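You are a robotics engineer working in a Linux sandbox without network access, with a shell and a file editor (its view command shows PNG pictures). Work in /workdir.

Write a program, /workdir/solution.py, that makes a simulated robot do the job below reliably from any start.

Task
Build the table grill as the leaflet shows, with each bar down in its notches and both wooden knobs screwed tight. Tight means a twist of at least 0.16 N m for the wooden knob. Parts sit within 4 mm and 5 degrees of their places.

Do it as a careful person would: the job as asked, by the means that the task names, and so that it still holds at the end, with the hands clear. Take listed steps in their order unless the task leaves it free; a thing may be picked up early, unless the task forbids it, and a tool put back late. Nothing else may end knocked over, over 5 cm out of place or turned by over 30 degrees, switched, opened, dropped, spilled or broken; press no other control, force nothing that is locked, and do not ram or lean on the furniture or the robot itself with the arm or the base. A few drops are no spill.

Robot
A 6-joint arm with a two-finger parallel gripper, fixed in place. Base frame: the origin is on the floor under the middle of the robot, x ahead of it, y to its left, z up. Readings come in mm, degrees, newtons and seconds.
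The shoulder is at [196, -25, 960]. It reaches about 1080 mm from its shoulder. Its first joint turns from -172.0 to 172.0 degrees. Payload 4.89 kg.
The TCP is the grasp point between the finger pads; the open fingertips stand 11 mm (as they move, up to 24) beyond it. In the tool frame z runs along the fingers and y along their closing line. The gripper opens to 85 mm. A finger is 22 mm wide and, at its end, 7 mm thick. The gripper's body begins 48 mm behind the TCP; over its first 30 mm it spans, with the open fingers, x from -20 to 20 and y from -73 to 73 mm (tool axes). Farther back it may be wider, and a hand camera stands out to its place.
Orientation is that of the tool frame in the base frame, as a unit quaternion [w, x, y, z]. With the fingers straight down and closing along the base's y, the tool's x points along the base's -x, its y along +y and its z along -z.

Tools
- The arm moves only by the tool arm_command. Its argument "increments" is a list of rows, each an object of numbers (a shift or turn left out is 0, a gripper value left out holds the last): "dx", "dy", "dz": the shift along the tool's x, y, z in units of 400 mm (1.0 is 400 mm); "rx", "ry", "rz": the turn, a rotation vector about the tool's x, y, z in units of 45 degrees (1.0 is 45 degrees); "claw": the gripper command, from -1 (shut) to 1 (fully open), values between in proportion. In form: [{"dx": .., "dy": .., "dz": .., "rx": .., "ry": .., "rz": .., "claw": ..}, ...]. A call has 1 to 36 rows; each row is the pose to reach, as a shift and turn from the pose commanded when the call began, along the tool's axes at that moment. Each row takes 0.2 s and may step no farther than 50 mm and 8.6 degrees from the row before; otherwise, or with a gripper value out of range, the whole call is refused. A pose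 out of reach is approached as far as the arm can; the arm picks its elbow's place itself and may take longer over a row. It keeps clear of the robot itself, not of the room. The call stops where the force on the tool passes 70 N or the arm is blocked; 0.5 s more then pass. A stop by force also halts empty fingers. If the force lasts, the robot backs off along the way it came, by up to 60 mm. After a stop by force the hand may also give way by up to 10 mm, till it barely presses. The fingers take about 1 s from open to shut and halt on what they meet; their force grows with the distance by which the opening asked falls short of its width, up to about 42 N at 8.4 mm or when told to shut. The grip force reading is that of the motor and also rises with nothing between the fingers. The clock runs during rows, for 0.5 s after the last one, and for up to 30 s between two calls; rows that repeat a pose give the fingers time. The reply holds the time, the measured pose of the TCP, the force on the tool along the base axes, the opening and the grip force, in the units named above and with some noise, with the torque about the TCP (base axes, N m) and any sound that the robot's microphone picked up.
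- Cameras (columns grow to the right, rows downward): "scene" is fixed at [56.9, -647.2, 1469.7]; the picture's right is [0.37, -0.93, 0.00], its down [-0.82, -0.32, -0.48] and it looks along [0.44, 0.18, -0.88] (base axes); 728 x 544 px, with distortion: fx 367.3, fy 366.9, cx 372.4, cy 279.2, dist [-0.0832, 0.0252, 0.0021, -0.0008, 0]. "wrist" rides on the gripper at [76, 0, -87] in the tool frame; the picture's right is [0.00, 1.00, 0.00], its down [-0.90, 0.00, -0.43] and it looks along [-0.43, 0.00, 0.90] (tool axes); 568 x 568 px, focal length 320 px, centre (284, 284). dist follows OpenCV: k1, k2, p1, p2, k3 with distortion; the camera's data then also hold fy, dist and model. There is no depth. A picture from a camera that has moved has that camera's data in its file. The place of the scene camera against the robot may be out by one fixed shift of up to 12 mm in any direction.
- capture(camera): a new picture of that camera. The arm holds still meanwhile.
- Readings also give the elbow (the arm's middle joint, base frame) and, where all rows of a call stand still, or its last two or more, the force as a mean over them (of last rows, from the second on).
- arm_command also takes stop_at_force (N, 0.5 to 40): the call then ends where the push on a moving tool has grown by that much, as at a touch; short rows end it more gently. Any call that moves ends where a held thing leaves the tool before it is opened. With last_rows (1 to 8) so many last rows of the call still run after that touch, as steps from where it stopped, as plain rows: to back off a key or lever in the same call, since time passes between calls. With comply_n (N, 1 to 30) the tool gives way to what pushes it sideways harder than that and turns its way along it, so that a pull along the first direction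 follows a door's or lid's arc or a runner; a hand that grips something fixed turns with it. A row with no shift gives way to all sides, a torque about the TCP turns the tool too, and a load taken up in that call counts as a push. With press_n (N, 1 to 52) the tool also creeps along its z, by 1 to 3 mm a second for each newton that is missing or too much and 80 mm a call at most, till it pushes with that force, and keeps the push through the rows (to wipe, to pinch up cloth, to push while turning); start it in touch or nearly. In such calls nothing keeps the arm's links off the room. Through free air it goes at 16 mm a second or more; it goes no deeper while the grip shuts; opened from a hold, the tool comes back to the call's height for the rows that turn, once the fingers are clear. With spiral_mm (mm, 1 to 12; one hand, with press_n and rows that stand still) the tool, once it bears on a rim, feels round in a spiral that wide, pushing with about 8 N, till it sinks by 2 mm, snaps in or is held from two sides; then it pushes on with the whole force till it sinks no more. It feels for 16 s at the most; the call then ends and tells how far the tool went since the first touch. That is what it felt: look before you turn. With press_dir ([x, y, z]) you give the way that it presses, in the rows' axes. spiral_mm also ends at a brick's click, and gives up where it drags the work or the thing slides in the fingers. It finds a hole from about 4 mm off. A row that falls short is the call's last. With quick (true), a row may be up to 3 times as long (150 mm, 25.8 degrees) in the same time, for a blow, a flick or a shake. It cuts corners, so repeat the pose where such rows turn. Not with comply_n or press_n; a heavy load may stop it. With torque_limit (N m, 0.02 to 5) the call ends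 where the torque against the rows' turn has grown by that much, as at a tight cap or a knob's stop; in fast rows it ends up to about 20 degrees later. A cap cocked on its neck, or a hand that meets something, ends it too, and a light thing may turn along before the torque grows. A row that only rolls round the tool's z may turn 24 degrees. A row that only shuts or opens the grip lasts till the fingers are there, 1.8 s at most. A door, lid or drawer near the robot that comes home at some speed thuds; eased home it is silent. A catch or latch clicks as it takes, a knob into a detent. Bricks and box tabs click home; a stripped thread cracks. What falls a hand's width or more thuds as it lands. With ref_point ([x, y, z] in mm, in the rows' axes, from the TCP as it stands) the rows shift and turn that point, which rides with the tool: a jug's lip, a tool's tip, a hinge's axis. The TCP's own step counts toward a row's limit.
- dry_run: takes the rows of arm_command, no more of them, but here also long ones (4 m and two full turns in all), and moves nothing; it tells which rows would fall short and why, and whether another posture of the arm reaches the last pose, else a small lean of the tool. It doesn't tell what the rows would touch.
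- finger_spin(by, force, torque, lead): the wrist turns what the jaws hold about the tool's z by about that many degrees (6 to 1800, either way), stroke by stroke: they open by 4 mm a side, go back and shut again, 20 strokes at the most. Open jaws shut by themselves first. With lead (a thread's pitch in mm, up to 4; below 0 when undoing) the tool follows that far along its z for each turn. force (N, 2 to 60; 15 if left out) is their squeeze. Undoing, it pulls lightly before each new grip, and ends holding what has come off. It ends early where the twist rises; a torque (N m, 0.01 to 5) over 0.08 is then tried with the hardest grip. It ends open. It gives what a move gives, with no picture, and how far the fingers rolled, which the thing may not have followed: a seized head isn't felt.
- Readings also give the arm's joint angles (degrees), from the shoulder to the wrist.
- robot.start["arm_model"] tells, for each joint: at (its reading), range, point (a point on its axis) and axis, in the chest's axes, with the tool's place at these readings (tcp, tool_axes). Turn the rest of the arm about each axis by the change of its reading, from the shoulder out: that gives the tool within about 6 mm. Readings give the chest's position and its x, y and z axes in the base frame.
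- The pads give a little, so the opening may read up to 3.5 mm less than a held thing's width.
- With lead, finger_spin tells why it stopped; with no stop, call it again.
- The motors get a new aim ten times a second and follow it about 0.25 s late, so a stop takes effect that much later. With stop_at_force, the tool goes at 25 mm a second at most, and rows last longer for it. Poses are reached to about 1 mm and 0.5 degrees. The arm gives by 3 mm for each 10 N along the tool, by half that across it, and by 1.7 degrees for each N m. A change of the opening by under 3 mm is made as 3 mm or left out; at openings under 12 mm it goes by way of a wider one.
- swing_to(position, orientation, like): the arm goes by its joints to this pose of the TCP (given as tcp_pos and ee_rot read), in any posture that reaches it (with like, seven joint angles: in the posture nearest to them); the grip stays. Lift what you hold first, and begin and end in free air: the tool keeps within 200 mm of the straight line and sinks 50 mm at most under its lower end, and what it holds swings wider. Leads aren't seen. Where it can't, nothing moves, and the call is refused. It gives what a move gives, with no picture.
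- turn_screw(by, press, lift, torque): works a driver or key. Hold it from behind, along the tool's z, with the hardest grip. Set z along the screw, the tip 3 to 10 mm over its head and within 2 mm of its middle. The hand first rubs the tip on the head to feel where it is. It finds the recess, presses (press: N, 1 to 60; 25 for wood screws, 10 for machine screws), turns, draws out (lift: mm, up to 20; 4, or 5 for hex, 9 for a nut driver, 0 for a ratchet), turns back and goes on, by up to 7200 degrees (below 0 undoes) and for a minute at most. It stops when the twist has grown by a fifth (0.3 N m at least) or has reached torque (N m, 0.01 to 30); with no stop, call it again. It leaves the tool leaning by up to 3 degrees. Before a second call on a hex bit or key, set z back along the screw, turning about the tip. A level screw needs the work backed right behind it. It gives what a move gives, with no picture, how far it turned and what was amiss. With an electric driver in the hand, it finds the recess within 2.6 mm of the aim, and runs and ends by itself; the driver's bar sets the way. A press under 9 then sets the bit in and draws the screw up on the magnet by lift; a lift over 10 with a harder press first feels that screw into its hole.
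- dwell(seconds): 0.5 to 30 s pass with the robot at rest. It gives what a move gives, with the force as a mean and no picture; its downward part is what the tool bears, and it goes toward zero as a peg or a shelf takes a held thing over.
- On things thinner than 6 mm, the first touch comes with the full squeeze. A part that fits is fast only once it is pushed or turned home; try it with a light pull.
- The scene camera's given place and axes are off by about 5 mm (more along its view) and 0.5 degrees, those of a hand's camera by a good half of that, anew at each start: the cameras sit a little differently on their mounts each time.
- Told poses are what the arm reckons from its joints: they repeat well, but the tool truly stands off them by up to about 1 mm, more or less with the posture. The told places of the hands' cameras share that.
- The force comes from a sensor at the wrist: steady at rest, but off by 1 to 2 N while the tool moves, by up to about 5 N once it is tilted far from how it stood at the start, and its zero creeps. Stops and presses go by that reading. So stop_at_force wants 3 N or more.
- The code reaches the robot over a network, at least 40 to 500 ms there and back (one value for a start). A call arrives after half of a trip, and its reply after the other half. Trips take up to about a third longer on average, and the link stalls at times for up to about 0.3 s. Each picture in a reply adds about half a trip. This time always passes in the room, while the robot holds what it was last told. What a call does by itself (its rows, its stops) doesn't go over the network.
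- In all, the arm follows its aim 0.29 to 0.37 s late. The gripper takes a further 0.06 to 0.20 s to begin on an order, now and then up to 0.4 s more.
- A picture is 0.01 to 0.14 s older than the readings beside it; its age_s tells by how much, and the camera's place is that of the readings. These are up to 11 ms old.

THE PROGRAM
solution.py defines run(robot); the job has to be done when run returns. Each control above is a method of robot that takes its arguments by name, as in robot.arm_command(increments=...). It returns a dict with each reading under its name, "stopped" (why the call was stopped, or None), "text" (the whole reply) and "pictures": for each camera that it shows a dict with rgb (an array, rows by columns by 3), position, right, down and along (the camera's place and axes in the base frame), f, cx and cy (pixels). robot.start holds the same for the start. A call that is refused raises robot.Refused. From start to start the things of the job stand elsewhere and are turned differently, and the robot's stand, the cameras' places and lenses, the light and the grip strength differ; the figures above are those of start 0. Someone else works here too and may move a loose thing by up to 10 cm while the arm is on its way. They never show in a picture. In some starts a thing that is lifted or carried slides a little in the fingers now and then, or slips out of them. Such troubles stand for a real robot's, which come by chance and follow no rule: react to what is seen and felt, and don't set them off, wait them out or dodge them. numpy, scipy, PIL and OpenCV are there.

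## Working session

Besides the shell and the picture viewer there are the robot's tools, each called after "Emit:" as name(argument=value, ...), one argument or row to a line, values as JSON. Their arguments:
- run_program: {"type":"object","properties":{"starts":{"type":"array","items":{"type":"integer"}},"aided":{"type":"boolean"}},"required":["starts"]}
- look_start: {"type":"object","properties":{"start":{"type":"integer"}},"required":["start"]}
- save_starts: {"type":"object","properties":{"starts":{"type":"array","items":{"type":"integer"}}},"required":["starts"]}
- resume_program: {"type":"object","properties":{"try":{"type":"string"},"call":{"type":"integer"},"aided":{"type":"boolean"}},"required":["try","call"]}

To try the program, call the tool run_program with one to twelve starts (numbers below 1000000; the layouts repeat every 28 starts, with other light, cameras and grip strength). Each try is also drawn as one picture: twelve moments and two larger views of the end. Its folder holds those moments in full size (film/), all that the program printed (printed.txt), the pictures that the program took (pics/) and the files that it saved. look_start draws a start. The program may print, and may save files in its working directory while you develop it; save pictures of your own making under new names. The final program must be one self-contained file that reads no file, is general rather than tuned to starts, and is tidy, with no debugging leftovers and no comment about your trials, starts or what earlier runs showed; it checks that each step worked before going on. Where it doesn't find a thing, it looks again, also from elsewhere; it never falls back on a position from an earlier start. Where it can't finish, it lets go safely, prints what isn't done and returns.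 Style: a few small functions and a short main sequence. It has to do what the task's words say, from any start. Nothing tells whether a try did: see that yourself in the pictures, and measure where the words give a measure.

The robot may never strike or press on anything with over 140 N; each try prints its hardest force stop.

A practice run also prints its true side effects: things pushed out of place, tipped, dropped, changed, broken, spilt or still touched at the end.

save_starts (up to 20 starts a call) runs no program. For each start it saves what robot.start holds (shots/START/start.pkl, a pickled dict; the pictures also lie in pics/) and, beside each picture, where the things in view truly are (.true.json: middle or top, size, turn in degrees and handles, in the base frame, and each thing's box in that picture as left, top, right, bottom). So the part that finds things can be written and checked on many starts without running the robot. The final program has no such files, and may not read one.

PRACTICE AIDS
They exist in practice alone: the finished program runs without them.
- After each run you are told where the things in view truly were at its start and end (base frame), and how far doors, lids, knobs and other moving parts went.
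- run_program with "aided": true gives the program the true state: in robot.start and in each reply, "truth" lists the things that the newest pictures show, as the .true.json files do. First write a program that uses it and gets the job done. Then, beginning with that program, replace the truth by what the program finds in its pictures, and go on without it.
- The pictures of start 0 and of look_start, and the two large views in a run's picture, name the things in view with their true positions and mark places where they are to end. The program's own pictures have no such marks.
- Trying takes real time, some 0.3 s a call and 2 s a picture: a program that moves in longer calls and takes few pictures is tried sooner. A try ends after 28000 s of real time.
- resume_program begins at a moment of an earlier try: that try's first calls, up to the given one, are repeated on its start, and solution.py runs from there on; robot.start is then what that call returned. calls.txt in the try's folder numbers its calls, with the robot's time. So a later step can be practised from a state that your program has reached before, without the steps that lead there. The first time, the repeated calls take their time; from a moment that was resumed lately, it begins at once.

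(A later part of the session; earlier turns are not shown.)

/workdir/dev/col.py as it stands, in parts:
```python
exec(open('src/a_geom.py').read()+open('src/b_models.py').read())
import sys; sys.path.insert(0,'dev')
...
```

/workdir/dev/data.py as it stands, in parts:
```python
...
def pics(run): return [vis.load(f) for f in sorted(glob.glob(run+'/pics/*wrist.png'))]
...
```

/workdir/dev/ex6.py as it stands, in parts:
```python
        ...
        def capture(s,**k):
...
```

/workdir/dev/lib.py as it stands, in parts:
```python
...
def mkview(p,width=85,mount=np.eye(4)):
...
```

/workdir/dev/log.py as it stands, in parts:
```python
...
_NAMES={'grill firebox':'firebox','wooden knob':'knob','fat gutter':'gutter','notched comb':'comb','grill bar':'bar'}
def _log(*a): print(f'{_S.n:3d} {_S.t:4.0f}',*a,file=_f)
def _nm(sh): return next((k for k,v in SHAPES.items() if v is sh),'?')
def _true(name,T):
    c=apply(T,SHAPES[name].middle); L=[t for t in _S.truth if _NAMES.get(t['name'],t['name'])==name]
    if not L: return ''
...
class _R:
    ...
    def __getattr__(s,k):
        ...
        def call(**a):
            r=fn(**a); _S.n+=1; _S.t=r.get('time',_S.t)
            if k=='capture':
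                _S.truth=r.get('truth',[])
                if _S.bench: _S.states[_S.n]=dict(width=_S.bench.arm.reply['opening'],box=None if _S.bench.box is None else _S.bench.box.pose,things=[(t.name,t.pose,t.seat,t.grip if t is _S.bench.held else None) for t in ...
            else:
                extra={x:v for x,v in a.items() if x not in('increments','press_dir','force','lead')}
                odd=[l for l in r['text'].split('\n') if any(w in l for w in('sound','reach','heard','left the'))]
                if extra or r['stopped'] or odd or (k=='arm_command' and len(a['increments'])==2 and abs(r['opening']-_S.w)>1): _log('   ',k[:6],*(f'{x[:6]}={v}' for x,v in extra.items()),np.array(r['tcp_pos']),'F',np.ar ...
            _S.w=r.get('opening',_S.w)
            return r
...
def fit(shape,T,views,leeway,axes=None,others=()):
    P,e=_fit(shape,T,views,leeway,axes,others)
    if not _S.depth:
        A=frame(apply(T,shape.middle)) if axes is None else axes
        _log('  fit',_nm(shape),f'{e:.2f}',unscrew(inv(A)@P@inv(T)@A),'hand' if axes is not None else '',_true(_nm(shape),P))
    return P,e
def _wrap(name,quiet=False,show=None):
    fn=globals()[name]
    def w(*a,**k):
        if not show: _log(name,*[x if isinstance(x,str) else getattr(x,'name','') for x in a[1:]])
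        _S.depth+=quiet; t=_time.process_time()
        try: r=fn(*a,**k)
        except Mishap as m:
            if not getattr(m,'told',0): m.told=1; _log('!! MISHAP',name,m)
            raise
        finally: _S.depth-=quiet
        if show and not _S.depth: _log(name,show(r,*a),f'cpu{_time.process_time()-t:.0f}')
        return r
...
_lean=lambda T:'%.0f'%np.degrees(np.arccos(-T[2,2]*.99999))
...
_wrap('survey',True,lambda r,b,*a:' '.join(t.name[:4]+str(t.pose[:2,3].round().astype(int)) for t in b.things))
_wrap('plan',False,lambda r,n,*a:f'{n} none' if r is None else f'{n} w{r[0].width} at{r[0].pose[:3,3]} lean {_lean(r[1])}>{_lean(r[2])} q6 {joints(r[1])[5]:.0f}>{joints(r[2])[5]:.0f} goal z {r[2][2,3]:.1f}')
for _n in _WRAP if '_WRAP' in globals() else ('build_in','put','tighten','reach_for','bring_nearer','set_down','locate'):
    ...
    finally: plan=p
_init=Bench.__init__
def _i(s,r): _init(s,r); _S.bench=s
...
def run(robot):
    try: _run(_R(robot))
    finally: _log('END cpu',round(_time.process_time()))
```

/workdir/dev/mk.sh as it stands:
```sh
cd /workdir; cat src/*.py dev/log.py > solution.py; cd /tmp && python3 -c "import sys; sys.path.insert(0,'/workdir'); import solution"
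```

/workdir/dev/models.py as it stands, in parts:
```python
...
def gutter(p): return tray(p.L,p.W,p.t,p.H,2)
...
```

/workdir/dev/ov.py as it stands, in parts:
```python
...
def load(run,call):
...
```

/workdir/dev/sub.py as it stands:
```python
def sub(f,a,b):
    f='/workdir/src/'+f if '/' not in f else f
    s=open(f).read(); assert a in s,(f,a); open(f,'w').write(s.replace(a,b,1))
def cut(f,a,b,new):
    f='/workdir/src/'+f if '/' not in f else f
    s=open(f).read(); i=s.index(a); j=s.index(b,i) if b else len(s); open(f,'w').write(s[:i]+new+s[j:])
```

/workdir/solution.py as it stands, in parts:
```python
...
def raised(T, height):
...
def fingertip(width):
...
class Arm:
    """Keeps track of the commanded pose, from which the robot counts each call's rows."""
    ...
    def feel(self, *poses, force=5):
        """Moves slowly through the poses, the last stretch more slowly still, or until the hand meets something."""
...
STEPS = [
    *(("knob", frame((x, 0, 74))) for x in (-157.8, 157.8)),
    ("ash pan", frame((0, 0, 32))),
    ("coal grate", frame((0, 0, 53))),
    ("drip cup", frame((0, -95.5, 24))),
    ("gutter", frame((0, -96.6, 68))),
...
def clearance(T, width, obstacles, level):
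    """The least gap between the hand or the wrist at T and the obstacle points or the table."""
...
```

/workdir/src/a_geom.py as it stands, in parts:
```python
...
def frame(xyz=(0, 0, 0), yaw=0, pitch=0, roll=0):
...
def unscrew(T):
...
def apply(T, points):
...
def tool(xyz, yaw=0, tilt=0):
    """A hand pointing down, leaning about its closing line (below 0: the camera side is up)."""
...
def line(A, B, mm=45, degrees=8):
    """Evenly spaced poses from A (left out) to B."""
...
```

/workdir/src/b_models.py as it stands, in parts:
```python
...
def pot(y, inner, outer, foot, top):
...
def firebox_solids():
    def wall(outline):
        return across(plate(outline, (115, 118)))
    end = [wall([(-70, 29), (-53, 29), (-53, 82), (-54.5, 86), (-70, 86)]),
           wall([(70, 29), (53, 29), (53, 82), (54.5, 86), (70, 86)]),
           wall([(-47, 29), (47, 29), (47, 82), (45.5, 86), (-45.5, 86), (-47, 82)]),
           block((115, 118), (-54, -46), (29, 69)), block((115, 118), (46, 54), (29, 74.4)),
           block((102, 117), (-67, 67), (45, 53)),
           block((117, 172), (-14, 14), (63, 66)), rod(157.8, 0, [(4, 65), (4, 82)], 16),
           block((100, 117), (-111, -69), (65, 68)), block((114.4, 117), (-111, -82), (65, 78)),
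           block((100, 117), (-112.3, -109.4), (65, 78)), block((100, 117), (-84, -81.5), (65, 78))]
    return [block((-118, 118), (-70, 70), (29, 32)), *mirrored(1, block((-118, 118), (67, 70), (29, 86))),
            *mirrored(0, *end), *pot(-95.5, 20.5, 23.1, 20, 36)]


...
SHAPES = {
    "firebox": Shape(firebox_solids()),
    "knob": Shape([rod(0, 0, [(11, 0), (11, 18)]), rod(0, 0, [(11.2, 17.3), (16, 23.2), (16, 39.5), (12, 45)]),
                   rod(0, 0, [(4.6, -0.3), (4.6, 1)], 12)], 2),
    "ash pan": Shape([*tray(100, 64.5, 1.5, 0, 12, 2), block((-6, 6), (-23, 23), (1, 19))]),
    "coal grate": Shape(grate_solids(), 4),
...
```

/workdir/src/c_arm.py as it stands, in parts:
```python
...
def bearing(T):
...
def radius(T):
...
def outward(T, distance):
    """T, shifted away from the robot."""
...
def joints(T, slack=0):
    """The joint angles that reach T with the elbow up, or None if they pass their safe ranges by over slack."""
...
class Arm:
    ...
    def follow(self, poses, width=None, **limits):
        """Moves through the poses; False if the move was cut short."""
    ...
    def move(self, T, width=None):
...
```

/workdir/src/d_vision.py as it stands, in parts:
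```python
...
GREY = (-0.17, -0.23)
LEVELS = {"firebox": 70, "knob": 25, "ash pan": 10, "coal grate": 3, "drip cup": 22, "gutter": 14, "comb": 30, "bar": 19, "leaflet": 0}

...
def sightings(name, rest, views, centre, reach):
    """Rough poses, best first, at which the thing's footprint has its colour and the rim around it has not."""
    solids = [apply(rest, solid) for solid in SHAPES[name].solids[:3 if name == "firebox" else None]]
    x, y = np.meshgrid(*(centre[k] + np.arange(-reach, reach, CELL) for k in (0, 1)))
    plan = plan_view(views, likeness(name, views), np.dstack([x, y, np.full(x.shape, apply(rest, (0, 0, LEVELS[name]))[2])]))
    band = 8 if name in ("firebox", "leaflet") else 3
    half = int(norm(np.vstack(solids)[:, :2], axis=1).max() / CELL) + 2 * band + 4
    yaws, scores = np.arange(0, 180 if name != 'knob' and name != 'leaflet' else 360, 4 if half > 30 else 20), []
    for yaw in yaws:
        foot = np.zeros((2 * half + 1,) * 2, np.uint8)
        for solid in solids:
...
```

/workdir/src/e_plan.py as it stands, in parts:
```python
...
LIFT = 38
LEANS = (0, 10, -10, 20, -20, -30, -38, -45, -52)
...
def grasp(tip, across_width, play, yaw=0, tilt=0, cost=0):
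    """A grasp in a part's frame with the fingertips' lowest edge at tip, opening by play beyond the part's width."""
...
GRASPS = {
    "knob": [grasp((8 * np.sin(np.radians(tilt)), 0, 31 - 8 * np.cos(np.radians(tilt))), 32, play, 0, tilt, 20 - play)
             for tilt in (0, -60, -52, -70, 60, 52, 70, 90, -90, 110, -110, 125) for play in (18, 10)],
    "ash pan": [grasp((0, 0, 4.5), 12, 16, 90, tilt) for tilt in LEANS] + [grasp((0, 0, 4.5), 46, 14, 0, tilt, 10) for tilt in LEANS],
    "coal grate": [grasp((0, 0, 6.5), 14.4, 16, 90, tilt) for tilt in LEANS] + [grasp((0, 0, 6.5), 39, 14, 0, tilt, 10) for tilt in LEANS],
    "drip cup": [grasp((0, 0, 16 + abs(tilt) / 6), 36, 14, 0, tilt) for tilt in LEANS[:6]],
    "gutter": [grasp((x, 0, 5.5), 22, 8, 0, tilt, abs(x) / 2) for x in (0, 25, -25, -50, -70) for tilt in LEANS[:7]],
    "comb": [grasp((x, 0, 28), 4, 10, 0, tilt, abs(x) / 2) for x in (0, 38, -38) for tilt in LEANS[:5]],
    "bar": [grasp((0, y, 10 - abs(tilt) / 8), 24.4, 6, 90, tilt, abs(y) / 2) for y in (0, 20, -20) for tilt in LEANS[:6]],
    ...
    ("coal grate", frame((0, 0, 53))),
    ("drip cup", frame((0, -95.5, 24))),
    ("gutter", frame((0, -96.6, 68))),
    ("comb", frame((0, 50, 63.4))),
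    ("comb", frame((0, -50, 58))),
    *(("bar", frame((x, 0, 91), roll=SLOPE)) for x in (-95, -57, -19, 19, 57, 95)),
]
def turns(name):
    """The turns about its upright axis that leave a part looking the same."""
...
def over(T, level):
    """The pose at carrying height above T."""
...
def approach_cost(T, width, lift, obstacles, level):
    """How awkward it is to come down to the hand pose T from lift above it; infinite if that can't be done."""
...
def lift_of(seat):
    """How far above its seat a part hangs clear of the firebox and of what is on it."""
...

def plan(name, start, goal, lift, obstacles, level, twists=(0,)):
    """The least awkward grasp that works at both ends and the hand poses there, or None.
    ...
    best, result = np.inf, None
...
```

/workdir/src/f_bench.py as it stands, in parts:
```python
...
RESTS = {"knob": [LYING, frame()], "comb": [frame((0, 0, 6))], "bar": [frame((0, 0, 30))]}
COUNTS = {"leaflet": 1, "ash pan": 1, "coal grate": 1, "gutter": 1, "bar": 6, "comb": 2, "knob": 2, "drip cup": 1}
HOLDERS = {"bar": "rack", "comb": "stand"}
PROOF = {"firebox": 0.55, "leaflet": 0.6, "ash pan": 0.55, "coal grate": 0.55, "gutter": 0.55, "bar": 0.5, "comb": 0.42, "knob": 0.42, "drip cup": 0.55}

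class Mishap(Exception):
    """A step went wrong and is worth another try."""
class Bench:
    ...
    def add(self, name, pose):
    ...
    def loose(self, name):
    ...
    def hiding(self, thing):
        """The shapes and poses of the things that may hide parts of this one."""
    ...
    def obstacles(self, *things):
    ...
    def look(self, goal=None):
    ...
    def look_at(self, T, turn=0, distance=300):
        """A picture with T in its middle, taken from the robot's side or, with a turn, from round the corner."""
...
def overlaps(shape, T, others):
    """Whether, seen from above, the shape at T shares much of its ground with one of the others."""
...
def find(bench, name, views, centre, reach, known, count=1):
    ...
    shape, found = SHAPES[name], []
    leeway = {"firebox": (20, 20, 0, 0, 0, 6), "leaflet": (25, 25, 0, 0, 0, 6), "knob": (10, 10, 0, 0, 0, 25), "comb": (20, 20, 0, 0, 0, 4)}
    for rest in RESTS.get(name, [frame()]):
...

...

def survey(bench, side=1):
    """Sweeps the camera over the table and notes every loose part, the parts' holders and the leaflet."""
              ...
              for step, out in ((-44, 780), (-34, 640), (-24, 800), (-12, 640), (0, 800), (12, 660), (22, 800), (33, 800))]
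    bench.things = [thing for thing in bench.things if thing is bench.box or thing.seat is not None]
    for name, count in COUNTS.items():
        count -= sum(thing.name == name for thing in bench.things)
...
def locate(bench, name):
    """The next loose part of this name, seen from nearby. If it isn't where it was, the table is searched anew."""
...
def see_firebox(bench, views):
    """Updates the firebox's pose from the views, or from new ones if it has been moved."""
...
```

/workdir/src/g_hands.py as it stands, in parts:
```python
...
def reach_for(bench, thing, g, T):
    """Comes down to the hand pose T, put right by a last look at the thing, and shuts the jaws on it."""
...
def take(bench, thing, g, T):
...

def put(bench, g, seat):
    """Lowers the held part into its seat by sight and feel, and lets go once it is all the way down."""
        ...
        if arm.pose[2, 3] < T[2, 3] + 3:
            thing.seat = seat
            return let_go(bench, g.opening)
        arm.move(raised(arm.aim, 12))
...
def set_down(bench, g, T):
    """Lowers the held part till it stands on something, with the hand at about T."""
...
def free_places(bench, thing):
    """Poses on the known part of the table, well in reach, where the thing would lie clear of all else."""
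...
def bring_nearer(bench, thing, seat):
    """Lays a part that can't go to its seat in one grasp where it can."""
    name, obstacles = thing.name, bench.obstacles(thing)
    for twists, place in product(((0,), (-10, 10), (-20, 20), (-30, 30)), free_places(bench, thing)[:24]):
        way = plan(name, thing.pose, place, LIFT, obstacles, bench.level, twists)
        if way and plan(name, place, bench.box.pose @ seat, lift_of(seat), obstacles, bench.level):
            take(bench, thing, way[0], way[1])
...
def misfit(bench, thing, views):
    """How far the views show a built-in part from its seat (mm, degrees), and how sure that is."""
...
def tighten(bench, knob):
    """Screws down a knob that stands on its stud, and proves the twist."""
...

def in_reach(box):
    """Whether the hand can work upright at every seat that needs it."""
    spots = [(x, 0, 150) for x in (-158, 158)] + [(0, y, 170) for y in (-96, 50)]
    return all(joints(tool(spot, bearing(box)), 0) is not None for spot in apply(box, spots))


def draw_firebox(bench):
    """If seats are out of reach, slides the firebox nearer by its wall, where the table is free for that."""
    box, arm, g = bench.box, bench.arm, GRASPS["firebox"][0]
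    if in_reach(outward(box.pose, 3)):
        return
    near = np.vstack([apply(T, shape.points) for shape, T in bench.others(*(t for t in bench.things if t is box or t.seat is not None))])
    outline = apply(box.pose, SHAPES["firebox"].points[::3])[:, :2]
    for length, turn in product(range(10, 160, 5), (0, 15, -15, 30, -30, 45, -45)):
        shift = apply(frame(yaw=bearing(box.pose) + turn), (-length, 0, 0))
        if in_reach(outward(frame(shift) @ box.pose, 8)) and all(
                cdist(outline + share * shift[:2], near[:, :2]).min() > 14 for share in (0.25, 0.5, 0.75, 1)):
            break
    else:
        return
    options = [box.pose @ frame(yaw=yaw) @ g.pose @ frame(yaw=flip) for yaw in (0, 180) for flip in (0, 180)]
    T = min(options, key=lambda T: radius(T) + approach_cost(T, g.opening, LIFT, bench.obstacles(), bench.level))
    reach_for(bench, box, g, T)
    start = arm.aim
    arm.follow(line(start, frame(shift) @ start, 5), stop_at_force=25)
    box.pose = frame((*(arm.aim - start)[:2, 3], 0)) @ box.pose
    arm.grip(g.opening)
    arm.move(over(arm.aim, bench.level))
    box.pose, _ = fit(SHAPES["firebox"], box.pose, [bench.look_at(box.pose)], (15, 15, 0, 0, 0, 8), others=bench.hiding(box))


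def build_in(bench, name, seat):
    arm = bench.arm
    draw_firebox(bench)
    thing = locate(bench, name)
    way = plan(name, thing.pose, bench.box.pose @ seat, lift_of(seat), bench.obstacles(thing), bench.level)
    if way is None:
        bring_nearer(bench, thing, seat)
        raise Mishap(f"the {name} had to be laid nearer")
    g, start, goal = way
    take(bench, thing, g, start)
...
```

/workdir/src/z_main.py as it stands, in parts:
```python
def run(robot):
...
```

```bash
cd /workdir; export OMP_NUM_THREADS=1 OPENBLAS_NUM_THREADS=1; python3 - <<'E'
import sys; sys.path.insert(0,'dev')
from sub import *
sub('b_models.py','*pot(-95.5, 20.5, 23.1, 20, 36)','*pot(-97.2, 18.8, 21.8, 25, 37)')
e='e_plan.py'
sub(e,'frame((0, -95.5, 24))','frame((0, -97.2, 28))')
sub(e,'frame((0, -96.6, 68))','frame((0, -97, 68))')
sub(e,'''"comb": [grasp((x, 0, 28), 4, 10, 0, tilt, abs(x) / 2) for x in (0, 38, -38) for tilt in LEANS[:5]],''',
 '''"comb": [grasp((x, 0, z), 4, 10, 0, tilt, abs(x) / 2 + z - 28) for z in (28, 41) for x in (0, 38, -38) for tilt in LEANS[:5]],''')
cut(e,'def plan(',None,'''def plan(name, starts, goals, lift, obstacles, level):
    """The least awkward grasp that works at one of the starts and one of the goals, and the hand poses there, or None."""
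    best, result = np.inf, None
    for g in GRASPS[name]:
        total, ends = g.cost, []
        for poses, height in ((starts, LIFT), (goals, lift)):
            options = [pose @ turn @ g.pose for pose in poses for turn in turns(name)] if total < best else []
            costs = [approach_cost(T, g.opening, height, obstacles, level) for T in options]
            total += min(costs, default=np.inf)
            ends += [options[np.argmin(costs)]] if costs else []
        if total < best:
            best, result = total, (g, *ends)
    return result


def plan_seating(name, start, box, seat, obstacles, level):
    """A plan from start to the seat. A comb or the gutter may go in a little aslant, and then rights itself."""
    pivot = frame(0.6 * SHAPES[name].middle)
    goals = [box @ seat @ pivot @ frame(roll=slant) @ inv(pivot) for slant in ((0, 3, -3, 6, -6) if name in ("comb", "gutter") else (0,))]
    return plan(name, [start], goals, lift_of(seat), obstacles, level)
''')
g='g_hands.py'
sub(g,'''    for twists, place in product(((0,), (-10, 10), (-20, 20), (-30, 30)), free_places(bench, thing)[:24]):
        way = plan(name, thing.pose, place, LIFT, obstacles, bench.level, twists)
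        if way and plan(name, place, bench.box.pose @ seat, lift_of(seat), obstacles, bench.level):''',
'''    for skew, place in product((0, 10, 20, 30), free_places(bench, thing)[:24]):
        way = plan(name, [thing.pose @ frame(yaw=yaw) for yaw in {skew, -skew}], [place], LIFT, obstacles, bench.level)
        if way and plan_seating(name, place, bench.box.pose, seat, obstacles, bench.level):''')
sub(g,'"""Lays a part that can\'t go to its seat in one grasp where it can."""','"""Lays a part that can\'t go to its seat in one grasp where it can. If need be, the jaws come askew and turn it."""')
sub(g,'def put(bench, g, seat):','def put(bench, g, seat):')
sub(g,'''            thing.seat = seat
            return let_go(bench, g.opening)''','''            return let_go(bench, g.opening)''')
cut(g,'def in_reach',None,'''def in_reach(box):
    """Whether the hand can work upright at both studs, and nearly so at the combs and the gutter."""
    spots = [((-158, 0, 150), 0), ((158, 0, 150), 0), ((0, -97, 150), 5), ((0, 50, 170), 5)]
    return all(joints(tool(apply(box, spot), bearing(box), lean)) is not None for spot, lean in spots)


def nearer_place(bench):
    """The closest pose for the firebox that has all seats in reach and leaves room round the loose things, or None."""
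    box, best, result = bench.box, np.inf, None
    others = np.vstack([apply(thing.pose, SHAPES[thing.name].points[::2])[:, :2] for thing in bench.things
                        if thing is not box and thing.seat is None and thing.name != "stand"])
    for yaw, way in product(range(-24, 25, 4), range(-45, 46, 15)):
        shifts = (frame(apply(frame(yaw=bearing(box.pose) + way), (-length, 0, 0))) for length in range(0, 200, 3))
        T = next((T for shift in shifts if in_reach(outward(T := shift @ box.pose @ frame(yaw=yaw), 6))), None)
        if T is not None:
            gaps = [cdist(apply(P, SHAPES["firebox"].points[::4])[:, :2], others).min() for P in line(box.pose, T, 20)]
            cost = norm(T[:3, 3] - box.pose[:3, 3]) + abs(yaw) / 2 - min(gaps[-1], 35)
            if min(gaps) > 8 and cost < best:
                best, result = cost, T
    return result


def draw_firebox(bench):
    """If seats are out of reach, slides the firebox nearer by its wall, where the table is free for that."""
    box, arm, g = bench.box, bench.arm, GRASPS["firebox"][0]
    if in_reach(outward(box.pose, 2)) or (goal := nearer_place(bench)) is None:
        return
    options = [box.pose @ frame(yaw=yaw) @ g.pose @ frame(yaw=flip) for yaw in (0, 180) for flip in (0, 180)]
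    T = min(options, key=lambda T: radius(T) + approach_cost(T, g.opening, LIFT, bench.obstacles(), bench.level))
    reach_for(bench, box, g, T)
    grip = inv(arm.aim) @ box.pose
    arm.follow(line(arm.aim, goal @ inv(grip), 4, 1.5), stop_at_force=25)
    box.pose = frame((*(arm.aim @ grip)[:2, 3], bench.level), unscrew(arm.aim @ grip)[5])
    let_go(bench, g.opening)
    arm.move(over(arm.aim, bench.level))
    box.pose, _ = fit(SHAPES["firebox"], box.pose, [bench.look_at(box.pose)], (15, 15, 0, 0, 0, 8), others=bench.hiding(box))


def bring(bench, name, seat):
    """Takes the next part of this name to its seat."""
    thing = locate(bench, name)
    way = plan_seating(name, thing.pose, bench.box.pose, seat, bench.obstacles(thing), bench.level)
    if way is None:
        bring_nearer(bench, thing, seat)
        raise Mishap(f"the {name} had to be laid nearer")
    g, start, goal = way
    take(bench, thing, g, start)
    try:
        put(bench, g, inv(bench.box.pose) @ goal @ inv(g.pose))
    except Mishap:
        if bench.held:
            bench.arm.move(over(bench.arm.aim, bench.level))
            set_down(bench, g, start)
        raise
    thing.seat = seat
    misfit(bench, thing, [bench.look()])
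    bench.arm.move(over(bench.arm.aim, bench.level))
    return thing


def build_in(bench, name, seat):
    draw_firebox(bench)
    thing = next((thing for thing in bench.things if thing.seat is seat), None) or bring(bench, name, seat)
    if name == "knob":
        tighten(bench, thing)
        bench.arm.move(over(bench.arm.aim, bench.level))
    view = bench.look_at(bench.box.pose)
    see_firebox(bench, [view])
    misfit(bench, thing, [view])
''')
sub(e,'''    ("comb", frame((0, 50, 63.4))),
    ("comb", frame((0, -50, 58))),''','''    ("comb", frame((0, -50, 58))),
    ("comb", frame((0, 50, 63.4))),''')
l='dev/log.py'
sub(l,"def _log(*a): print(f'{_S.n:3d} {_S.t:4.0f}',*a,file=_f)","""def _log(*a): print(f'{_S.n:3d} {_S.t:4.0f}',*a,file=_f)
_g=open('brief.txt','w',buffering=1)
def _b(x): _g.write(x+' '); _g.flush()
def _v(v): return ','.join('%.0f'%x for x in np.round(v)+0.)""")
sub(l,"""    return P,e
def _wrap""","""        d=unscrew(inv(A)@P@inv(T)@A); k='H' if axes is not None else 'B' if _nm(shape)=='firebox' else 'V' if leeway[3] else 'f'
        _b(f'{k}{e*100:.0f}'+(f'({_v(d)})' if norm(d[:3])>2.5 or abs(d[3:5]).max()>3 else ''))
    return P,e
def _wrap""")
sub(l,"        if not show: _log(name,","        if name=='build_in': _b(f'\\n{_S.n} {a[1].split()[-1]}:')\n        if name in('bring_nearer','set_down','survey','tighten'): _b(name[:7].upper())\n        if not show: _log(name,")
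sub(l,"m.told=1; _log(","m.told=1; _b(f'!!{_S.n} {m}'); _log(")
sub(l,"            _S.w=r.get(","""            if 'spiral_mm' in a: _b('SP'+''.join(x.split(':')[1].replace(' ','') for x in r['text'].split('\\n') if 'first touch' in x))
            if 'torque_limit' in a: _b(f"Mz{r['moment'][2]}")
            if k!='capture' and odd: _b(f'[{_S.n} '+odd[0][:60]+']')
            if k!='capture' and r['stopped'] and not extra: _b(f'[{_S.n} '+r['stopped'][:70]+']')
            _S.w=r.get(""")
sub(l,"_wrap('plan',False,lambda r,n,*a:","_wrap('plan',False,lambda r,n,*a:_b('noplan' if r is None else f'L{_lean(r[1])}>{_lean(r[2])}') or ")
sub(l,"_init=Bench","""_lg=let_go
def let_go(bench,w):
    if bench.held:
        z=(inv(bench.box.pose)@bench.arm.pose@bench.held.grip)[2,3]; _log('  let go at z',round(z,1)); _b(f'z{z:.1f}')
    return _lg(bench,w)
_init=Bench""")
sub(l,"    finally: _log('END","    finally: _b(f'\\nEND {_S.n} t{_S.t:.0f} cpu{_time.process_time():.0f}\\n'); _log('END")
E
sh dev/mk.sh; python3 - <<'E'
import sys; sys.path.insert(0,'dev')
from ov import *
S=pickle.load(open('runs/019_start18/states.pkl','rb')); V=[load('019_start18',c)[0] for c in S if 11<c<29]; B=S[28]['box']; print(len(V))
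sh=SHAPES['leaflet']
for T,s in sightings('leaflet',frame((0,0,749)),V,B[:3,3],800)[:14]:
    print(unscrew(T)[[0,1,5]],round(s,2),overlaps(sh,T,[(SHAPES['firebox'],B)]),round(fit(sh,T,V,(25,25,0,0,0,6))[1],2))
print([(unscrew(T)[[0,1,5]]) for n,T in pickle.load(open('runs/016_start18/found.pkl','rb'))['things'] if n=='leaflet'])
E
```

```text
9
[1508.28  608.78  156.  ] 0.46 False 0.17
[1385.28  668.78  -24.  ] 0.46 False 0.27
[665.28 407.78   4.  ] 0.45 False 0.12
[ 800.28  419.78 -176.  ] 0.45 False 0.12
[ 791.28  536.78 -172.  ] 0.45 False 0.13
[650.28 557.78   8.  ] 0.45 False 0.2
[656.28 515.78   8.  ] 0.45 False 0.12
[ 785.28  581.78 -172.  ] 0.45 False 0.13
[653.28 533.78   8.  ] 0.45 False 0.18
[ 788.28  560.78 -172.  ] 0.45 False 0.13
[647.28 578.78   8.  ] 0.45 False 0.2
[ 782.28  602.78 -172.  ] 0.45 False 0.13
[1124.28 -600.22  -92.  ] 0.44 False 0.15
[1121.28 -552.22  -88.  ] 0.44 False 0.19
[array([1113.04,  163.9 ,   -2.9 ])]
```

```bash
cd /workdir; export OMP_NUM_THREADS=1 OPENBLAS_NUM_THREADS=1; cat > dev/v6.py <<'E'
from ov import *
import os
sh=SHAPES['leaflet']
def job(run):
    if os.path.exists(run+'/found.pkl'):
        F=pickle.load(open(run+'/found.pkl','rb')); V=[mkview(p,mount=F['mount']) for p in pics(run)[-8:]]; B=F['things'][0][1]
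    else:
        S=pickle.load(open(run+'/states.pkl','rb')); V=[load(run,c)[0] for c in S if 11<c<29]; B=S[28]['box']
    c=outward(B,180)[:3,3]; out=run[5:]+' '; res=[]
    for i,(T,s) in enumerate(sightings('leaflet',frame((0,0,B[2,3])),V,c,300)[:20]):
        P,e=fit(sh,T,V,(25,25,0,0,0,6)); res.append((e,i,s,P))
    res.sort(key=lambda r:-r[0]); e,i,s,P=res[0]
    return out+f'rank {i} of {len(res)} colour {s:.2f} edge {e:.2f} next {res[1][0]:.2f} rel {unscrew(inv(frame(B[:3,3],bearing(B)))@P)[[0,1,5]]}'
from multiprocessing import Pool
print('\n'.join(Pool(2).map(job,[r for r in glob.glob('runs/016_*') if '26' not in r]+glob.glob('runs/019_*'))))
E
python3 dev/v6.py
```

```text
016_start6 rank 0 of 20 colour 0.52 edge 0.78 next 0.39 rel [132.35 -50.28 -17.06]
016_start4 rank 18 of 20 colour 0.40 edge 0.72 next 0.46 rel [ 185.85 -155.88  -18.44]
016_start18 rank 0 of 20 colour 0.52 edge 0.79 next 0.47 rel [142.08 -15.33 -12.57]
016_start10 rank 0 of 20 colour 0.44 edge 0.32 next 0.27 rel [181.45 -61.11  -6.08]
016_start16 rank 0 of 20 colour 0.53 edge 0.79 next 0.48 rel [154.65 -68.73  -9.58]
016_start12 rank 4 of 20 colour 0.37 edge 0.62 next 0.62 rel [172.75 -87.52 -17.55]
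016_start22 rank 2 of 20 colour 0.45 edge 0.48 next 0.48 rel [152.36   7.97 -19.87]
016_start5 rank 0 of 20 colour 0.52 edge 0.78 next 0.50 rel [163.17 -42.28 -14.47]
016_start0 rank 1 of 19 colour 0.53 edge 0.83 next 0.33 rel [134.89 -73.82 -15.56]
016_start20 rank 0 of 20 colour 0.51 edge 0.68 next 0.46 rel [186.51 -14.67  -5.73]
016_start1 rank 0 of 20 colour 0.52 edge 0.84 next 0.37 rel [192.25  58.33  -9.64]
019_start18 rank 1 of 20 colour 0.38 edge 0.71 next 0.31 rel [143.08 -15.8  -12.66]
019_start10 rank 0 of 20 colour 0.42 edge 0.70 next 0.25 rel [ 173.97 -134.87   -6.26]
```

```bash
cd /workdir; export OMP_NUM_THREADS=1 OPENBLAS_NUM_THREADS=1; python3 - <<'E'
import sys; sys.path.insert(0,'dev')
from sub import *
cut('/workdir/dev/v6.py',"    c=outward(B,180)","from multi","""    out=run[5:]+' '; res=[]; t=time.time(); A=frame(B[:3,3],bearing(B))
    for x,y,yaw in product((130,190,250),range(-180,181,60),(-15,10)):
        T=A@frame((x,y,0),yaw); P,e=fit(sh,T,V,(35,35,0,0,0,14),T); res.append((e,P))
    res.sort(key=lambda r:-r[0]); P,e=fit(sh,res[0][1],V,(25,25,0,0,0,4))
    return out+f'{np.array([r[0] for r in res[:6]])} edge {e:.2f} rel {unscrew(inv(A)@P)[[0,1,5]]} {time.time()-t:.0f}s'
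""")
E
python3 dev/v6.py
```

```text
016_start6 [0.77 0.76 0.51 0.46 0.44 0.43] edge 0.77 rel [132.36 -50.29 -17.07] 7s
016_start4 [0.72 0.72 0.72 0.48 0.48 0.48] edge 0.72 rel [ 185.86 -155.84  -18.44] 9s
016_start18 [0.79 0.78 0.78 0.54 0.49 0.46] edge 0.79 rel [142.08 -15.34 -12.57] 5s
016_start10 [0.63 0.62 0.62 0.62 0.62 0.62] edge 0.63 rel [ 173.64 -135.3    -6.07] 9s
016_start16 [0.77 0.77 0.77 0.77 0.66 0.59] edge 0.77 rel [154.66 -68.64  -9.58] 5s
016_start12 [0.63 0.62 0.62 0.61 0.36 0.29] edge 0.62 rel [172.74 -87.52 -17.55] 9s
016_start22 [0.73 0.69 0.51 0.51 0.48 0.48] edge 0.73 rel [115.59 -93.8  -19.87] 6s
016_start5 [0.79 0.79 0.79 0.79 0.5  0.48] edge 0.79 rel [163.17 -42.3  -14.47] 7s
016_start0 [0.83 0.83 0.82 0.5  0.5  0.5 ] edge 0.83 rel [134.9  -73.82 -15.56] 6s
016_start20 [0.69 0.68 0.68 0.68 0.48 0.46] edge 0.69 rel [186.5  -14.67  -5.74] 8s
016_start1 [0.84 0.83 0.5  0.48 0.48 0.48] edge 0.84 rel [192.25  58.33  -9.64] 8s
019_start18 [0.71 0.71 0.71 0.53 0.53 0.39] edge 0.71 rel [143.08 -15.79 -12.67] 6s
019_start10 [0.7  0.7  0.7  0.7  0.69 0.53] edge 0.70 rel [ 173.97 -134.87   -6.27] 10s
```

```bash
cd /workdir; python3 - <<'E'
import sys; sys.path.insert(0,'dev')
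from sub import *
f='f_bench.py'
sub(f,'COUNTS = {"leaflet": 1, ','COUNTS = {')
sub(f,'"leaflet": 0.6,','"leaflet": 0.55,')
sub(f,'"leaflet": (25, 25, 0, 0, 0, 6), ','')
sub(f,'def survey(','''def find_leaflet(bench, views):
    """Notes the leaflet if it stands behind the firebox, where it could be in the hand's way."""
    behind = frame(bench.box.pose[:3, 3], bearing(bench.box.pose))
    guesses = [behind @ frame((x, y, 0), yaw) for x, y, yaw in product((130, 190, 250), range(-180, 181, 60), (-15, 10))]
    T, edges = max((fit(SHAPES["leaflet"], T, views, (35, 35, 0, 0, 0, 14), T) for T in guesses), key=lambda result: result[1])
    if edges > PROOF["leaflet"]:
        bench.add("leaflet", T)


def survey(''')
sub(f,'''    bench.things = [thing for thing in bench.things if thing is bench.box or thing.seat is not None]
''','''    bench.things = [thing for thing in bench.things if thing.name in ("firebox", "leaflet") or thing.seat is not None]
    if not bench.loose("leaflet"):
        find_leaflet(bench, views)
''')
d='d_vision.py'
sub(d,', "leaflet": 0}','}')
sub(d,'8 if name in ("firebox", "leaflet") else 3','8 if name == "firebox" else 3')
sub(d,"180 if name != 'knob' and name != 'leaflet' else 360",'360 if name == "knob" else 180')
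E
sh dev/mk.sh
```

```text
(no output)
```

Emit:
run_program(
  starts=[10,18],
  aided=true,
)

```text
start 10: the program ran to its end; ended at 1153 s after 358 calls; force stops 0; side effects: none; picture: runs/020_start10/film.png
truly, at the start (base frame, mm): grill firebox middle [731.0, 100.0, 793.0], turned -90.0 degrees; ash pan middle [618.0, 436.0, 759.0], turned 122.0 degrees; coal grate middle [834.0, 425.0, 760.0], turned -76.0 degrees; notched comb middle [530.0, 166.0, 781.0], turned -83.0 degrees; notched comb middle [568.0, 170.0, 781.0], turned -83.0 degrees; grill bar middle [758.0, -126.0, 791.0], turned -92.0 degrees; grill bar middle [757.0, -164.0, 791.0], turned -92.0 degrees; grill bar middle [756.0, -202.0, 791.0], turned -92.0 degrees; grill bar middle [755.0, -240.0, 791.0], turned -92.0 degrees; grill bar middle [753.0, -278.0, 791.0], turned -92.0 degrees; grill bar middle [752.0, -316.0, 791.0], turned -92.0 degrees; drip cup middle [560.0, -19.0, 765.0], turned -170.0 degrees; fat gutter middle [553.0, -234.0, 759.0], turned 87.0 degrees; wooden knob middle [907.0, -313.0, 766.0], turned 136.0 degrees; wooden knob middle [619.0, -129.0, 766.0], turned 63.0 degrees; comb stand middle [549.0, 168.0, 758.0], turned -83.0 degrees
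truly, at the end (base frame, mm): grill firebox middle [730.0, 103.0, 793.0], turned -89.0 degrees; ash pan middle [756.0, 104.0, 791.0], turned 92.0 degrees; coal grate middle [756.0, 104.0, 813.0], turned -89.0 degrees; notched comb middle [804.0, 105.0, 839.0], turned -89.0 degrees; notched comb middle [705.0, 102.0, 834.0], turned -88.0 degrees; grill bar middle [758.0, -126.0, 791.0], turned -92.0 degrees; grill bar middle [757.0, -164.0, 791.0], turned -92.0 degrees; grill bar middle [756.0, -202.0, 791.0], turned -92.0 degrees; grill bar middle [755.0, -240.0, 791.0], turned -92.0 degrees; grill bar middle [753.0, -278.0, 791.0], turned -92.0 degrees; grill bar middle [752.0, -316.0, 791.0], turned -92.0 degrees; drip cup middle [658.0, 102.0, 793.0], turned -143.0 degrees; fat gutter middle [657.0, 105.0, 833.0], turned 91.0 degrees; wooden knob middle [759.0, -54.0, 839.0], turned 59.0 degrees; wooden knob middle [751.0, 261.0, 839.0], turned -23.0 degrees; bar rack middle [755.0, -221.0, 775.0], turned -92.0 degrees
Not done: bar

start 18: the program ran to its end; ended at 943 s after 256 calls; force stops 0; side effects: none; picture: runs/020_start18/film.png
truly, at the start (base frame, mm): grill firebox middle [946.0, 160.0, 793.0], turned -101.0 degrees; ash pan middle [726.0, 498.0, 759.0], turned -85.0 degrees; coal grate middle [955.0, 520.0, 760.0], turned 123.0 degrees; notched comb middle [697.0, 145.0, 781.0], turned -106.0 degrees; notched comb middle [733.0, 135.0, 781.0], turned -106.0 degrees; grill bar middle [918.0, -74.0, 791.0], turned -90.0 degrees; grill bar middle [918.0, -112.0, 791.0], turned -90.0 degrees; grill bar middle [918.0, -150.0, 791.0], turned -90.0 degrees; grill bar middle [918.0, -188.0, 791.0], turned -90.0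 degrees; grill bar middle [918.0, -226.0, 791.0], turned -90.0 degrees; grill bar middle [918.0, -264.0, 791.0], turned -90.0 degrees; drip cup middle [766.0, -53.0, 765.0], turned -84.0 degrees; fat gutter middle [677.0, -126.0, 759.0], turned -87.0 degrees; wooden knob middle [771.0, -125.0, 766.0], turned -54.0 degrees; wooden knob middle [765.0, -234.0, 766.0], turned 87.0 degrees; comb stand middle [715.0, 140.0, 758.0], turned -106.0 degrees
truly, at the end (base frame, mm): grill firebox middle [887.0, 145.0, 793.0], turned -88.0 degrees; ash pan middle [911.0, 146.0, 791.0], turned -87.0 degrees; coal grate middle [911.0, 146.0, 813.0], turned 92.0 degrees; notched comb middle [962.0, 149.0, 839.0], turned 92.0 degrees; notched comb middle [861.0, 145.0, 834.0], turned 92.0 degrees; grill bar middle [918.0, -74.0, 791.0], turned -90.0 degrees; grill bar middle [918.0, -112.0, 791.0], turned -90.0 degrees; grill bar middle [918.0, -150.0, 791.0], turned -90.0 degrees; grill bar middle [918.0, -188.0, 791.0], turned -90.0 degrees; grill bar middle [918.0, -226.0, 791.0], turned -90.0 degrees; grill bar middle [918.0, -264.0, 791.0], turned -90.0 degrees; drip cup middle [815.0, 142.0, 793.0], turned -74.0 degrees; fat gutter middle [815.0, 142.0, 827.0], turned -88.0 degrees; wooden knob middle [905.0, 304.0, 839.0], turned -81.0 degrees; wooden knob middle [918.0, -12.0, 839.0], turned -177.0 degrees; bar rack middle [918.0, -169.0, 775.0], turned -90.0 degrees
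Not done: bar
```

```bash
cd /workdir; tail -n 50 runs/020_*/brief.txt | cut -c1-400
```

```text
==> runs/020_start10/brief.txt <==
B61 B72(-2,-2,0,0,0,2) SURVEY 
28 knob: f3(-4,-5,0,0,0,8) !!33 the knob has moved 
34 knob: SURVEY noplan BRING_N f68 SET_DOW z15.3 !!68 the knob had to be laid nearer 
69 knob: SURVEY f64 H75(0,0,2,0,4,0) B83 SP[-0.7,0.6,-8.6] z70.9 V87(-1,1,-2,1,0,-1) TIGHTEN f71 Mz-0.3 B78 V63 
121 knob: noplan BRING_N f59 SET_DOW z15.3 !!135 the knob had to be laid nearer 
136 knob: f59 H66 B85 SP[-0.3,-2.0,-8.4] z71.7 V67 TIGHTEN f70 Mz-0.28 B78 V59 
168 pan: f84 H86 B78 z32.6 V83 B80 V84(2,1,3,1,1,1) 
186 grate: f84 H74 B76 z53.2 V67 B77 V57 
204 cup: f88 H71 B79 z28.7 V84(-1,0,3,0,0,0) B78 V92 
222 gutter: f87 H80(-4,0,9,0,0,0) B76 z64.7 V81(0,6,0,-1,-1,-1) B75 V80(1,-1,1,2,-5,0) 
240 comb: f81 H59 B78 SP[-0.2,-1.7,-6.1] z59.9 V71(0,0,5,0,1,0) B74 V54 
259 comb: f79 H59(4,0,-5,0,-6,1) B75 SP[0.5,1.1,-0.6] H63(1,0,-3,0,-4,0) B75 SP[-1.1,0.8,-0.2] H74(0,0,4,0,-3,0) B75 SP[3.6,1.8,-0.6] !!283 the comb won't go down SET_DOW z21.5 
291 comb: SURVEY f50(-3,-1,0,0,0,0) H56 B75 SP[0.2,-1.7,-5.9] z64.8 V67(-1,2,1,0,0,0) B71 V56 
330 bar: f85 !!336 the hand met something above the bar 
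337 bar: f83 !!343 the hand met something above the bar 
344 bar: f85 !!350 the hand met something above the bar 
351 bar: f85 !!357 the hand met something above the bar 
END 358 t1153 cpu118
 
==> runs/020_start18/brief.txt <==
B50(-3,-1,0,0,0,3) B57(-3,-3,0,0,0,3) SURVEY 
28 knob: B78 B77(3,0,0,0,0,-1) f60 H70(-1,0,2,0,3,0) B79 SP[0.0,1.1,-8.5] z70.4 V82(0,1,-2,0,0,0) TIGHTEN f73 Mz-0.28 B79 V67(3,5,-3,1,0,2) 
71 knob: f81 H94 B69 SP[-4.5,1.4,-0.5] z74.3 V88(-3,1,0,0,1,0) TIGHTEN f70(-5,0,0,0,0,1) Mz-0.29 B79(-2,1,0,0,0,-1) V57 
103 pan: f87 H90 B75 z32.6 V82 B81 V82 
121 grate: noplan BRING_N f82 SET_DOW z0.7 !!136 the coal grate had to be laid nearer 
137 grate: f85 H76 B71 z53.0 V62 B77 V56 
155 cup: f89 H86 B79 z29.2 V85(-1,0,3,1,1,0) B77 V91 
173 gutter: f91 H91 B78 z68.0 V88 B73 V84 
191 comb: f74 H68 B83 z60.9 V73(1,-4,1,0,0,0) B72 V52 
209 comb: f81(-1,-3,1,0,0,0) H71 B78 SP[-0.6,1.3,-3.1] z64.1 V74 B70 V59 
228 bar: f74 !!234 the hand met something above the bar 
235 bar: f72 !!241 the hand met something above the bar 
242 bar: f74 !!248 the hand met something above the bar 
249 bar: f74 !!255 the hand met something above the bar 
END 256 t943 cpu54
 
```

```bash
cd /workdir; export OMP_NUM_THREADS=1; awk '($1>=224 && $1<=239) || ($1>=330 && $1<=336)' runs/020_start10/log.txt | cut -c1-150;  awk '($1>=228 && $1<=234)' runs/020_start18/log.txt | cut -c1-150; python3 dev/ov.py 0.9 3 020_start10:227:gutter:f 020_start10:233:gutter:f 020_start10:237:gutter:f 020_start10:251:comb:f 020_start10:270:comb:f 020_start10:335:bar:f
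```

```text
224  841 find gutter true[ 0.2 -1.1 -0.7] tilt0 cpu1
224  841 plan gutter w22 at[-0.   0.  29.4] lean 0>0 q6 53>87 goal z 848.0 cpu1
224  841 reach_for gutter  
227  849   fit gutter 0.87 [ 0.   0.3  0.4 -0.  -0.  -0. ]  true[ 0.2 -1.4 -1.1] tilt0
228  853     arm_co stop_a=5 [ 552.4 -233.   780.4] F [-0.6  0.4  0.1] Mz 0.01 w 29.9 
229  854     arm_co [ 552.4 -233.   780.4] F [-0.5  0.5  0.4] Mz 0.02 w 22.0 
230  857 put  
233  862   fit gutter 0.80 [-4.1  0.4  9.4  0.2 -0.2  0.1] hand true[1.2 2.4 8.9] tilt1
233  862   fit firebox 0.76 [-0.2  0.4 -0.2  0.   0.   0.1]  true[  0.2  -1.3 -12.9] tilt0
234  868     arm_co stop_a=4 [656.7 105.6 853.9] F [-0.3 -0.2 -0.9] Mz 0.0 w 22.0 row 25: the force on the tool
234  868   let go at z 64.7
235  869     arm_co [656.9 105.5 854.1] F [-0.2 -0.1  0.1] Mz 0.0 w 30.4 
237  871   fit gutter 0.81 [ 0.2  5.7  0.4 -0.7 -1.3 -0.5]  true[-0.4 -2.9  4.8] tilt3
330 1102   fit firebox 0.71 [ 0.6 -0.4 -0.3 -0.   0.  -0. ]  true[ -0.4  -0.8 -12.9] tilt0
330 1102   fit comb 0.56 [ 0.3  0.3 -0.3  0.2 -1.  -0. ]  true[-1.2 -1.1 -0. ] tilt0
330 1102 build_in bar 
330 1102 locate bar
332 1105 find bar true[-0.4 -0.8 -4.2] tilt0 cpu0
332 1105 plan bar w24.4 at[ 0.  24.1 32.1] lean 10>7 q6 -17>4 goal z 874.8 cpu0
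332 1105 reach_for bar  
335 1110   fit bar 0.85 [-0.4  0.2  0.7  0.   0.  -0. ]  true[-0.1 -1.  -4.9] tilt0
336 1114     arm_co stop_a=5 [ 783.  -125.   817.1] F [-1.   2.2  0.9] Mz 0.01 w 30.4 row 14: the force on the tool
336 1114 !! MISHAP reach_for the hand met something above the bar
228  886   fit firebox 0.70 [ 0.  -0.6  0.  -0.   0.   0. ]  true[  0.   -0.1 -12.1] tilt0
228  886   fit comb 0.59 [ 0.5  0.8  0.5  0.5 -1.5  0.4]  true[0.1 0.3 0. ] tilt0
228  886 build_in bar 
228  886 locate bar
230  889 find bar true[ 0.3  0.  -3.1] tilt0 cpu1
230  889 plan bar w24.4 at[ -0.  -28.1  33.6] lean 20>23 q6 -15>5 goal z 872.6 cpu0
230  889 reach_for bar  
233  895   fit bar 0.74 [ 0.2 -0.1  0.2 -0.  -0.  -0. ]  true[ 0.1  0.2 -3.3] tilt0
234  899     arm_co stop_a=5 [890.5 -73.7 820.8] F [ 0.7 -0.2 -1.2] Mz 0.02 w 30.9 row 12: the force on the tool
234  899 !! MISHAP reach_for the hand met something above the bar
```

View /workdir/dev/t.png

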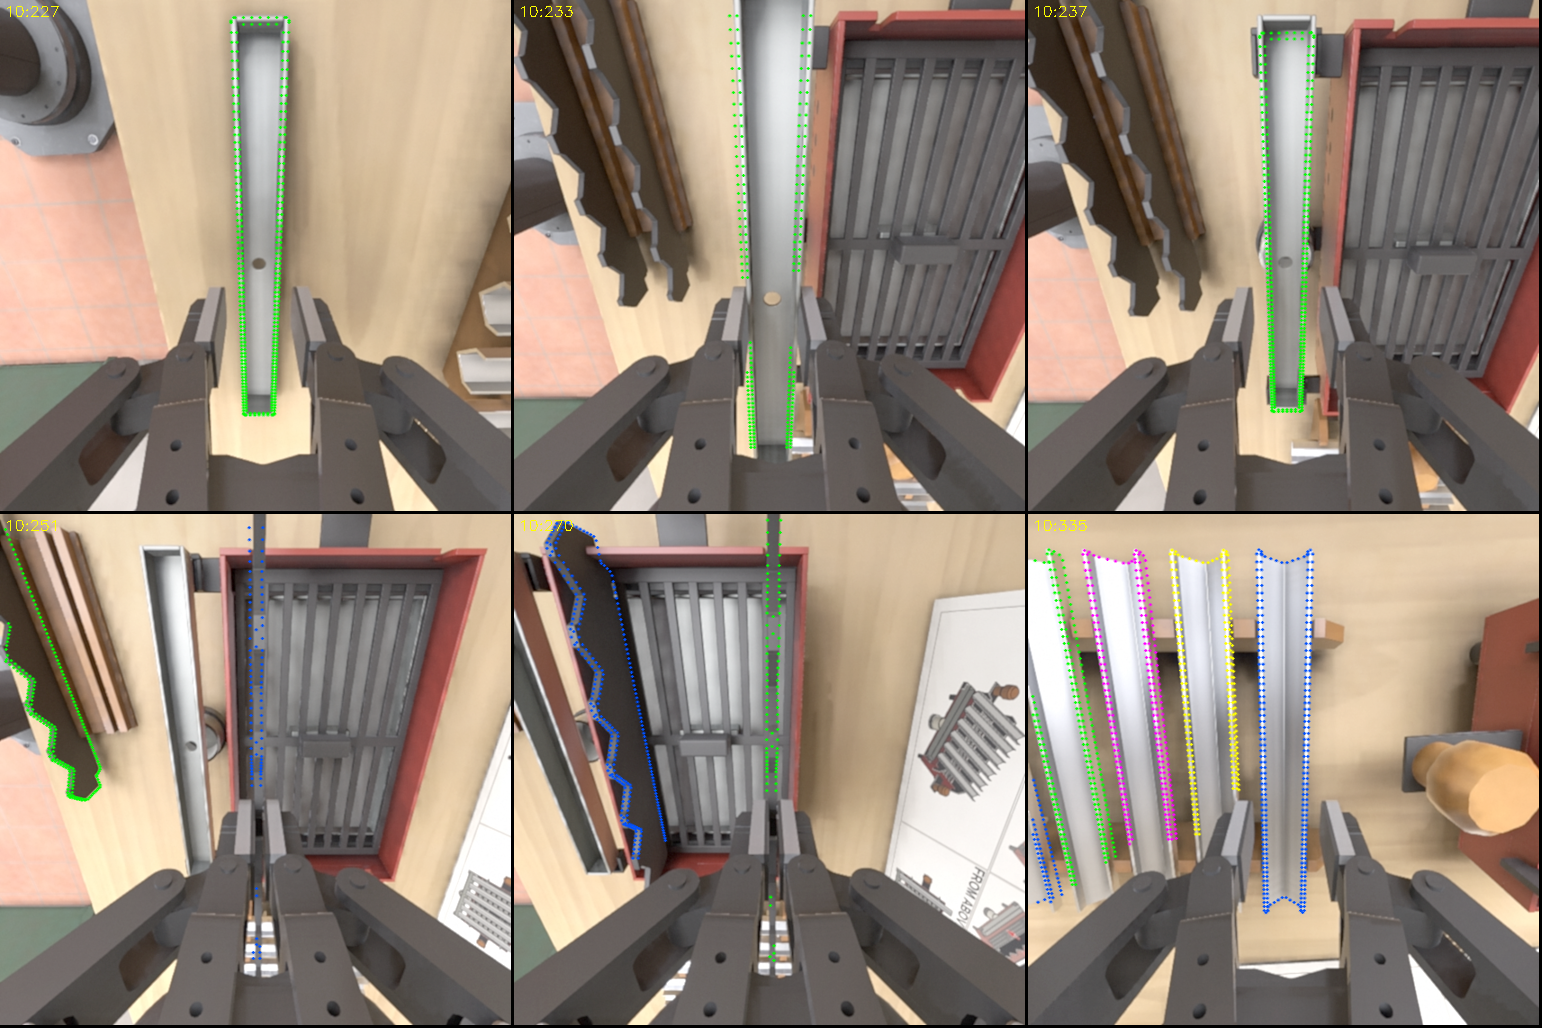

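```bash
cd /workdir; cat > dev/ex8.py <<'E'

def run(robot):
    np.set_printoptions(precision=1,suppress=True,linewidth=200)
    a=Arm(robot); f=open('log.txt','w',buffering=1)
    B=frame((756.9,-163.0,780),-92)
    for play,dx,tilt in ((6,0,0),(3.5,0,0),(3.5,1,0),(3.5,-1,0),(8,0,0),(4,0,15)):
        g=grasp((dx,0,4),24.4,play,90,tilt); T=B@g.pose
        a.follow([a.aim],60); a.move(raised(T,40),g.opening); a.move(raised(T,30)); ok=a.feel(T,force=3)
        print(play,dx,tilt,ok,'tip',apply(inv(B)@a.pose,(0,0,fingertip(g.opening))),a.reply['wrist_force'],a.reply['opening'],file=f)
        a.move(raised(T,40))
    robot.capture(camera='wrist')
E
cat src/[a-e]_*.py dev/ex8.py > solution.py; python3 - <<'E'
import sys; sys.path.insert(0,'dev')
from ov import *
v,s,n=load('020_start10',335)
print([(t['name'],t['size'],t['foot_top_z']) for t in s['truth'] if 'rack' in t['name']])
print([unscrew(T)[[0,1,2,5]] for k,T,_,_ in n['things'] if k=='bar'])
th=[t for t in s['things']]; i=[k for k,t in enumerate(th) if t[0]=='bar' and abs(t[1][1,3]+125)<5][0]
obs=np.vstack([apply(t[1] if t[2] is None else s['box']@t[2],SHAPES[t[0]].skin) for k,t in enumerate(th) if k!=i])
for g in GRASPS['bar'][:8]:
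    print(g.pose[:3,3],[round(approach_cost(P@t@g.pose,g.opening,38,obs,750),1) for P in(th[i][1],s['box']@STEPS[8][1]) for t in turns('bar')],clearance(s['box']@STEPS[8][1]@g.pose,g.opening,obs,750))
E
```

```text
[('bar rack', [252.0, 136.0, 51.0], [750.0, 801.0])]
[array([ 752.13, -314.86,  780.16,   88.27]), array([ 753.27, -276.72,  780.16,   88.26]), array([ 755.65, -200.94,  780.16,   88.19]), array([ 756.69, -162.8 ,  780.16,   88.21]), array([ 754.33, -238.78,  780.16,   88.21]), array([ 758.08, -124.97,  780.83,   88.19])]
[-0.   -0.   33.73] [inf, inf, np.float64(10.8), inf] 7.513705010148229
[-0.   -4.12 32.12] [inf, inf, np.float64(24.1), inf] 6.399171582320026
[ 0.    4.12 32.12] [inf, inf, np.float64(17.0), inf] 6.6998292268416755
[-0.   -8.11 33.56] [np.float64(52.6), np.float64(47.1), np.float64(33.6), inf] 6.578961937579152
[ 0.    8.11 33.56] [np.float64(54.0), np.float64(45.2), np.float64(26.6), inf] 6.819287201846571
[ 0.   11.86 32.3 ] [np.float64(63.6), np.float64(57.3), np.float64(37.7), inf] 6.441280002288472
[-0.   20.   33.73] [inf, inf, np.float64(9.7), inf] 7.85828371610841
[-0.   15.88 32.12] [inf, inf, np.float64(23.4), inf] 6.627152555306086
```

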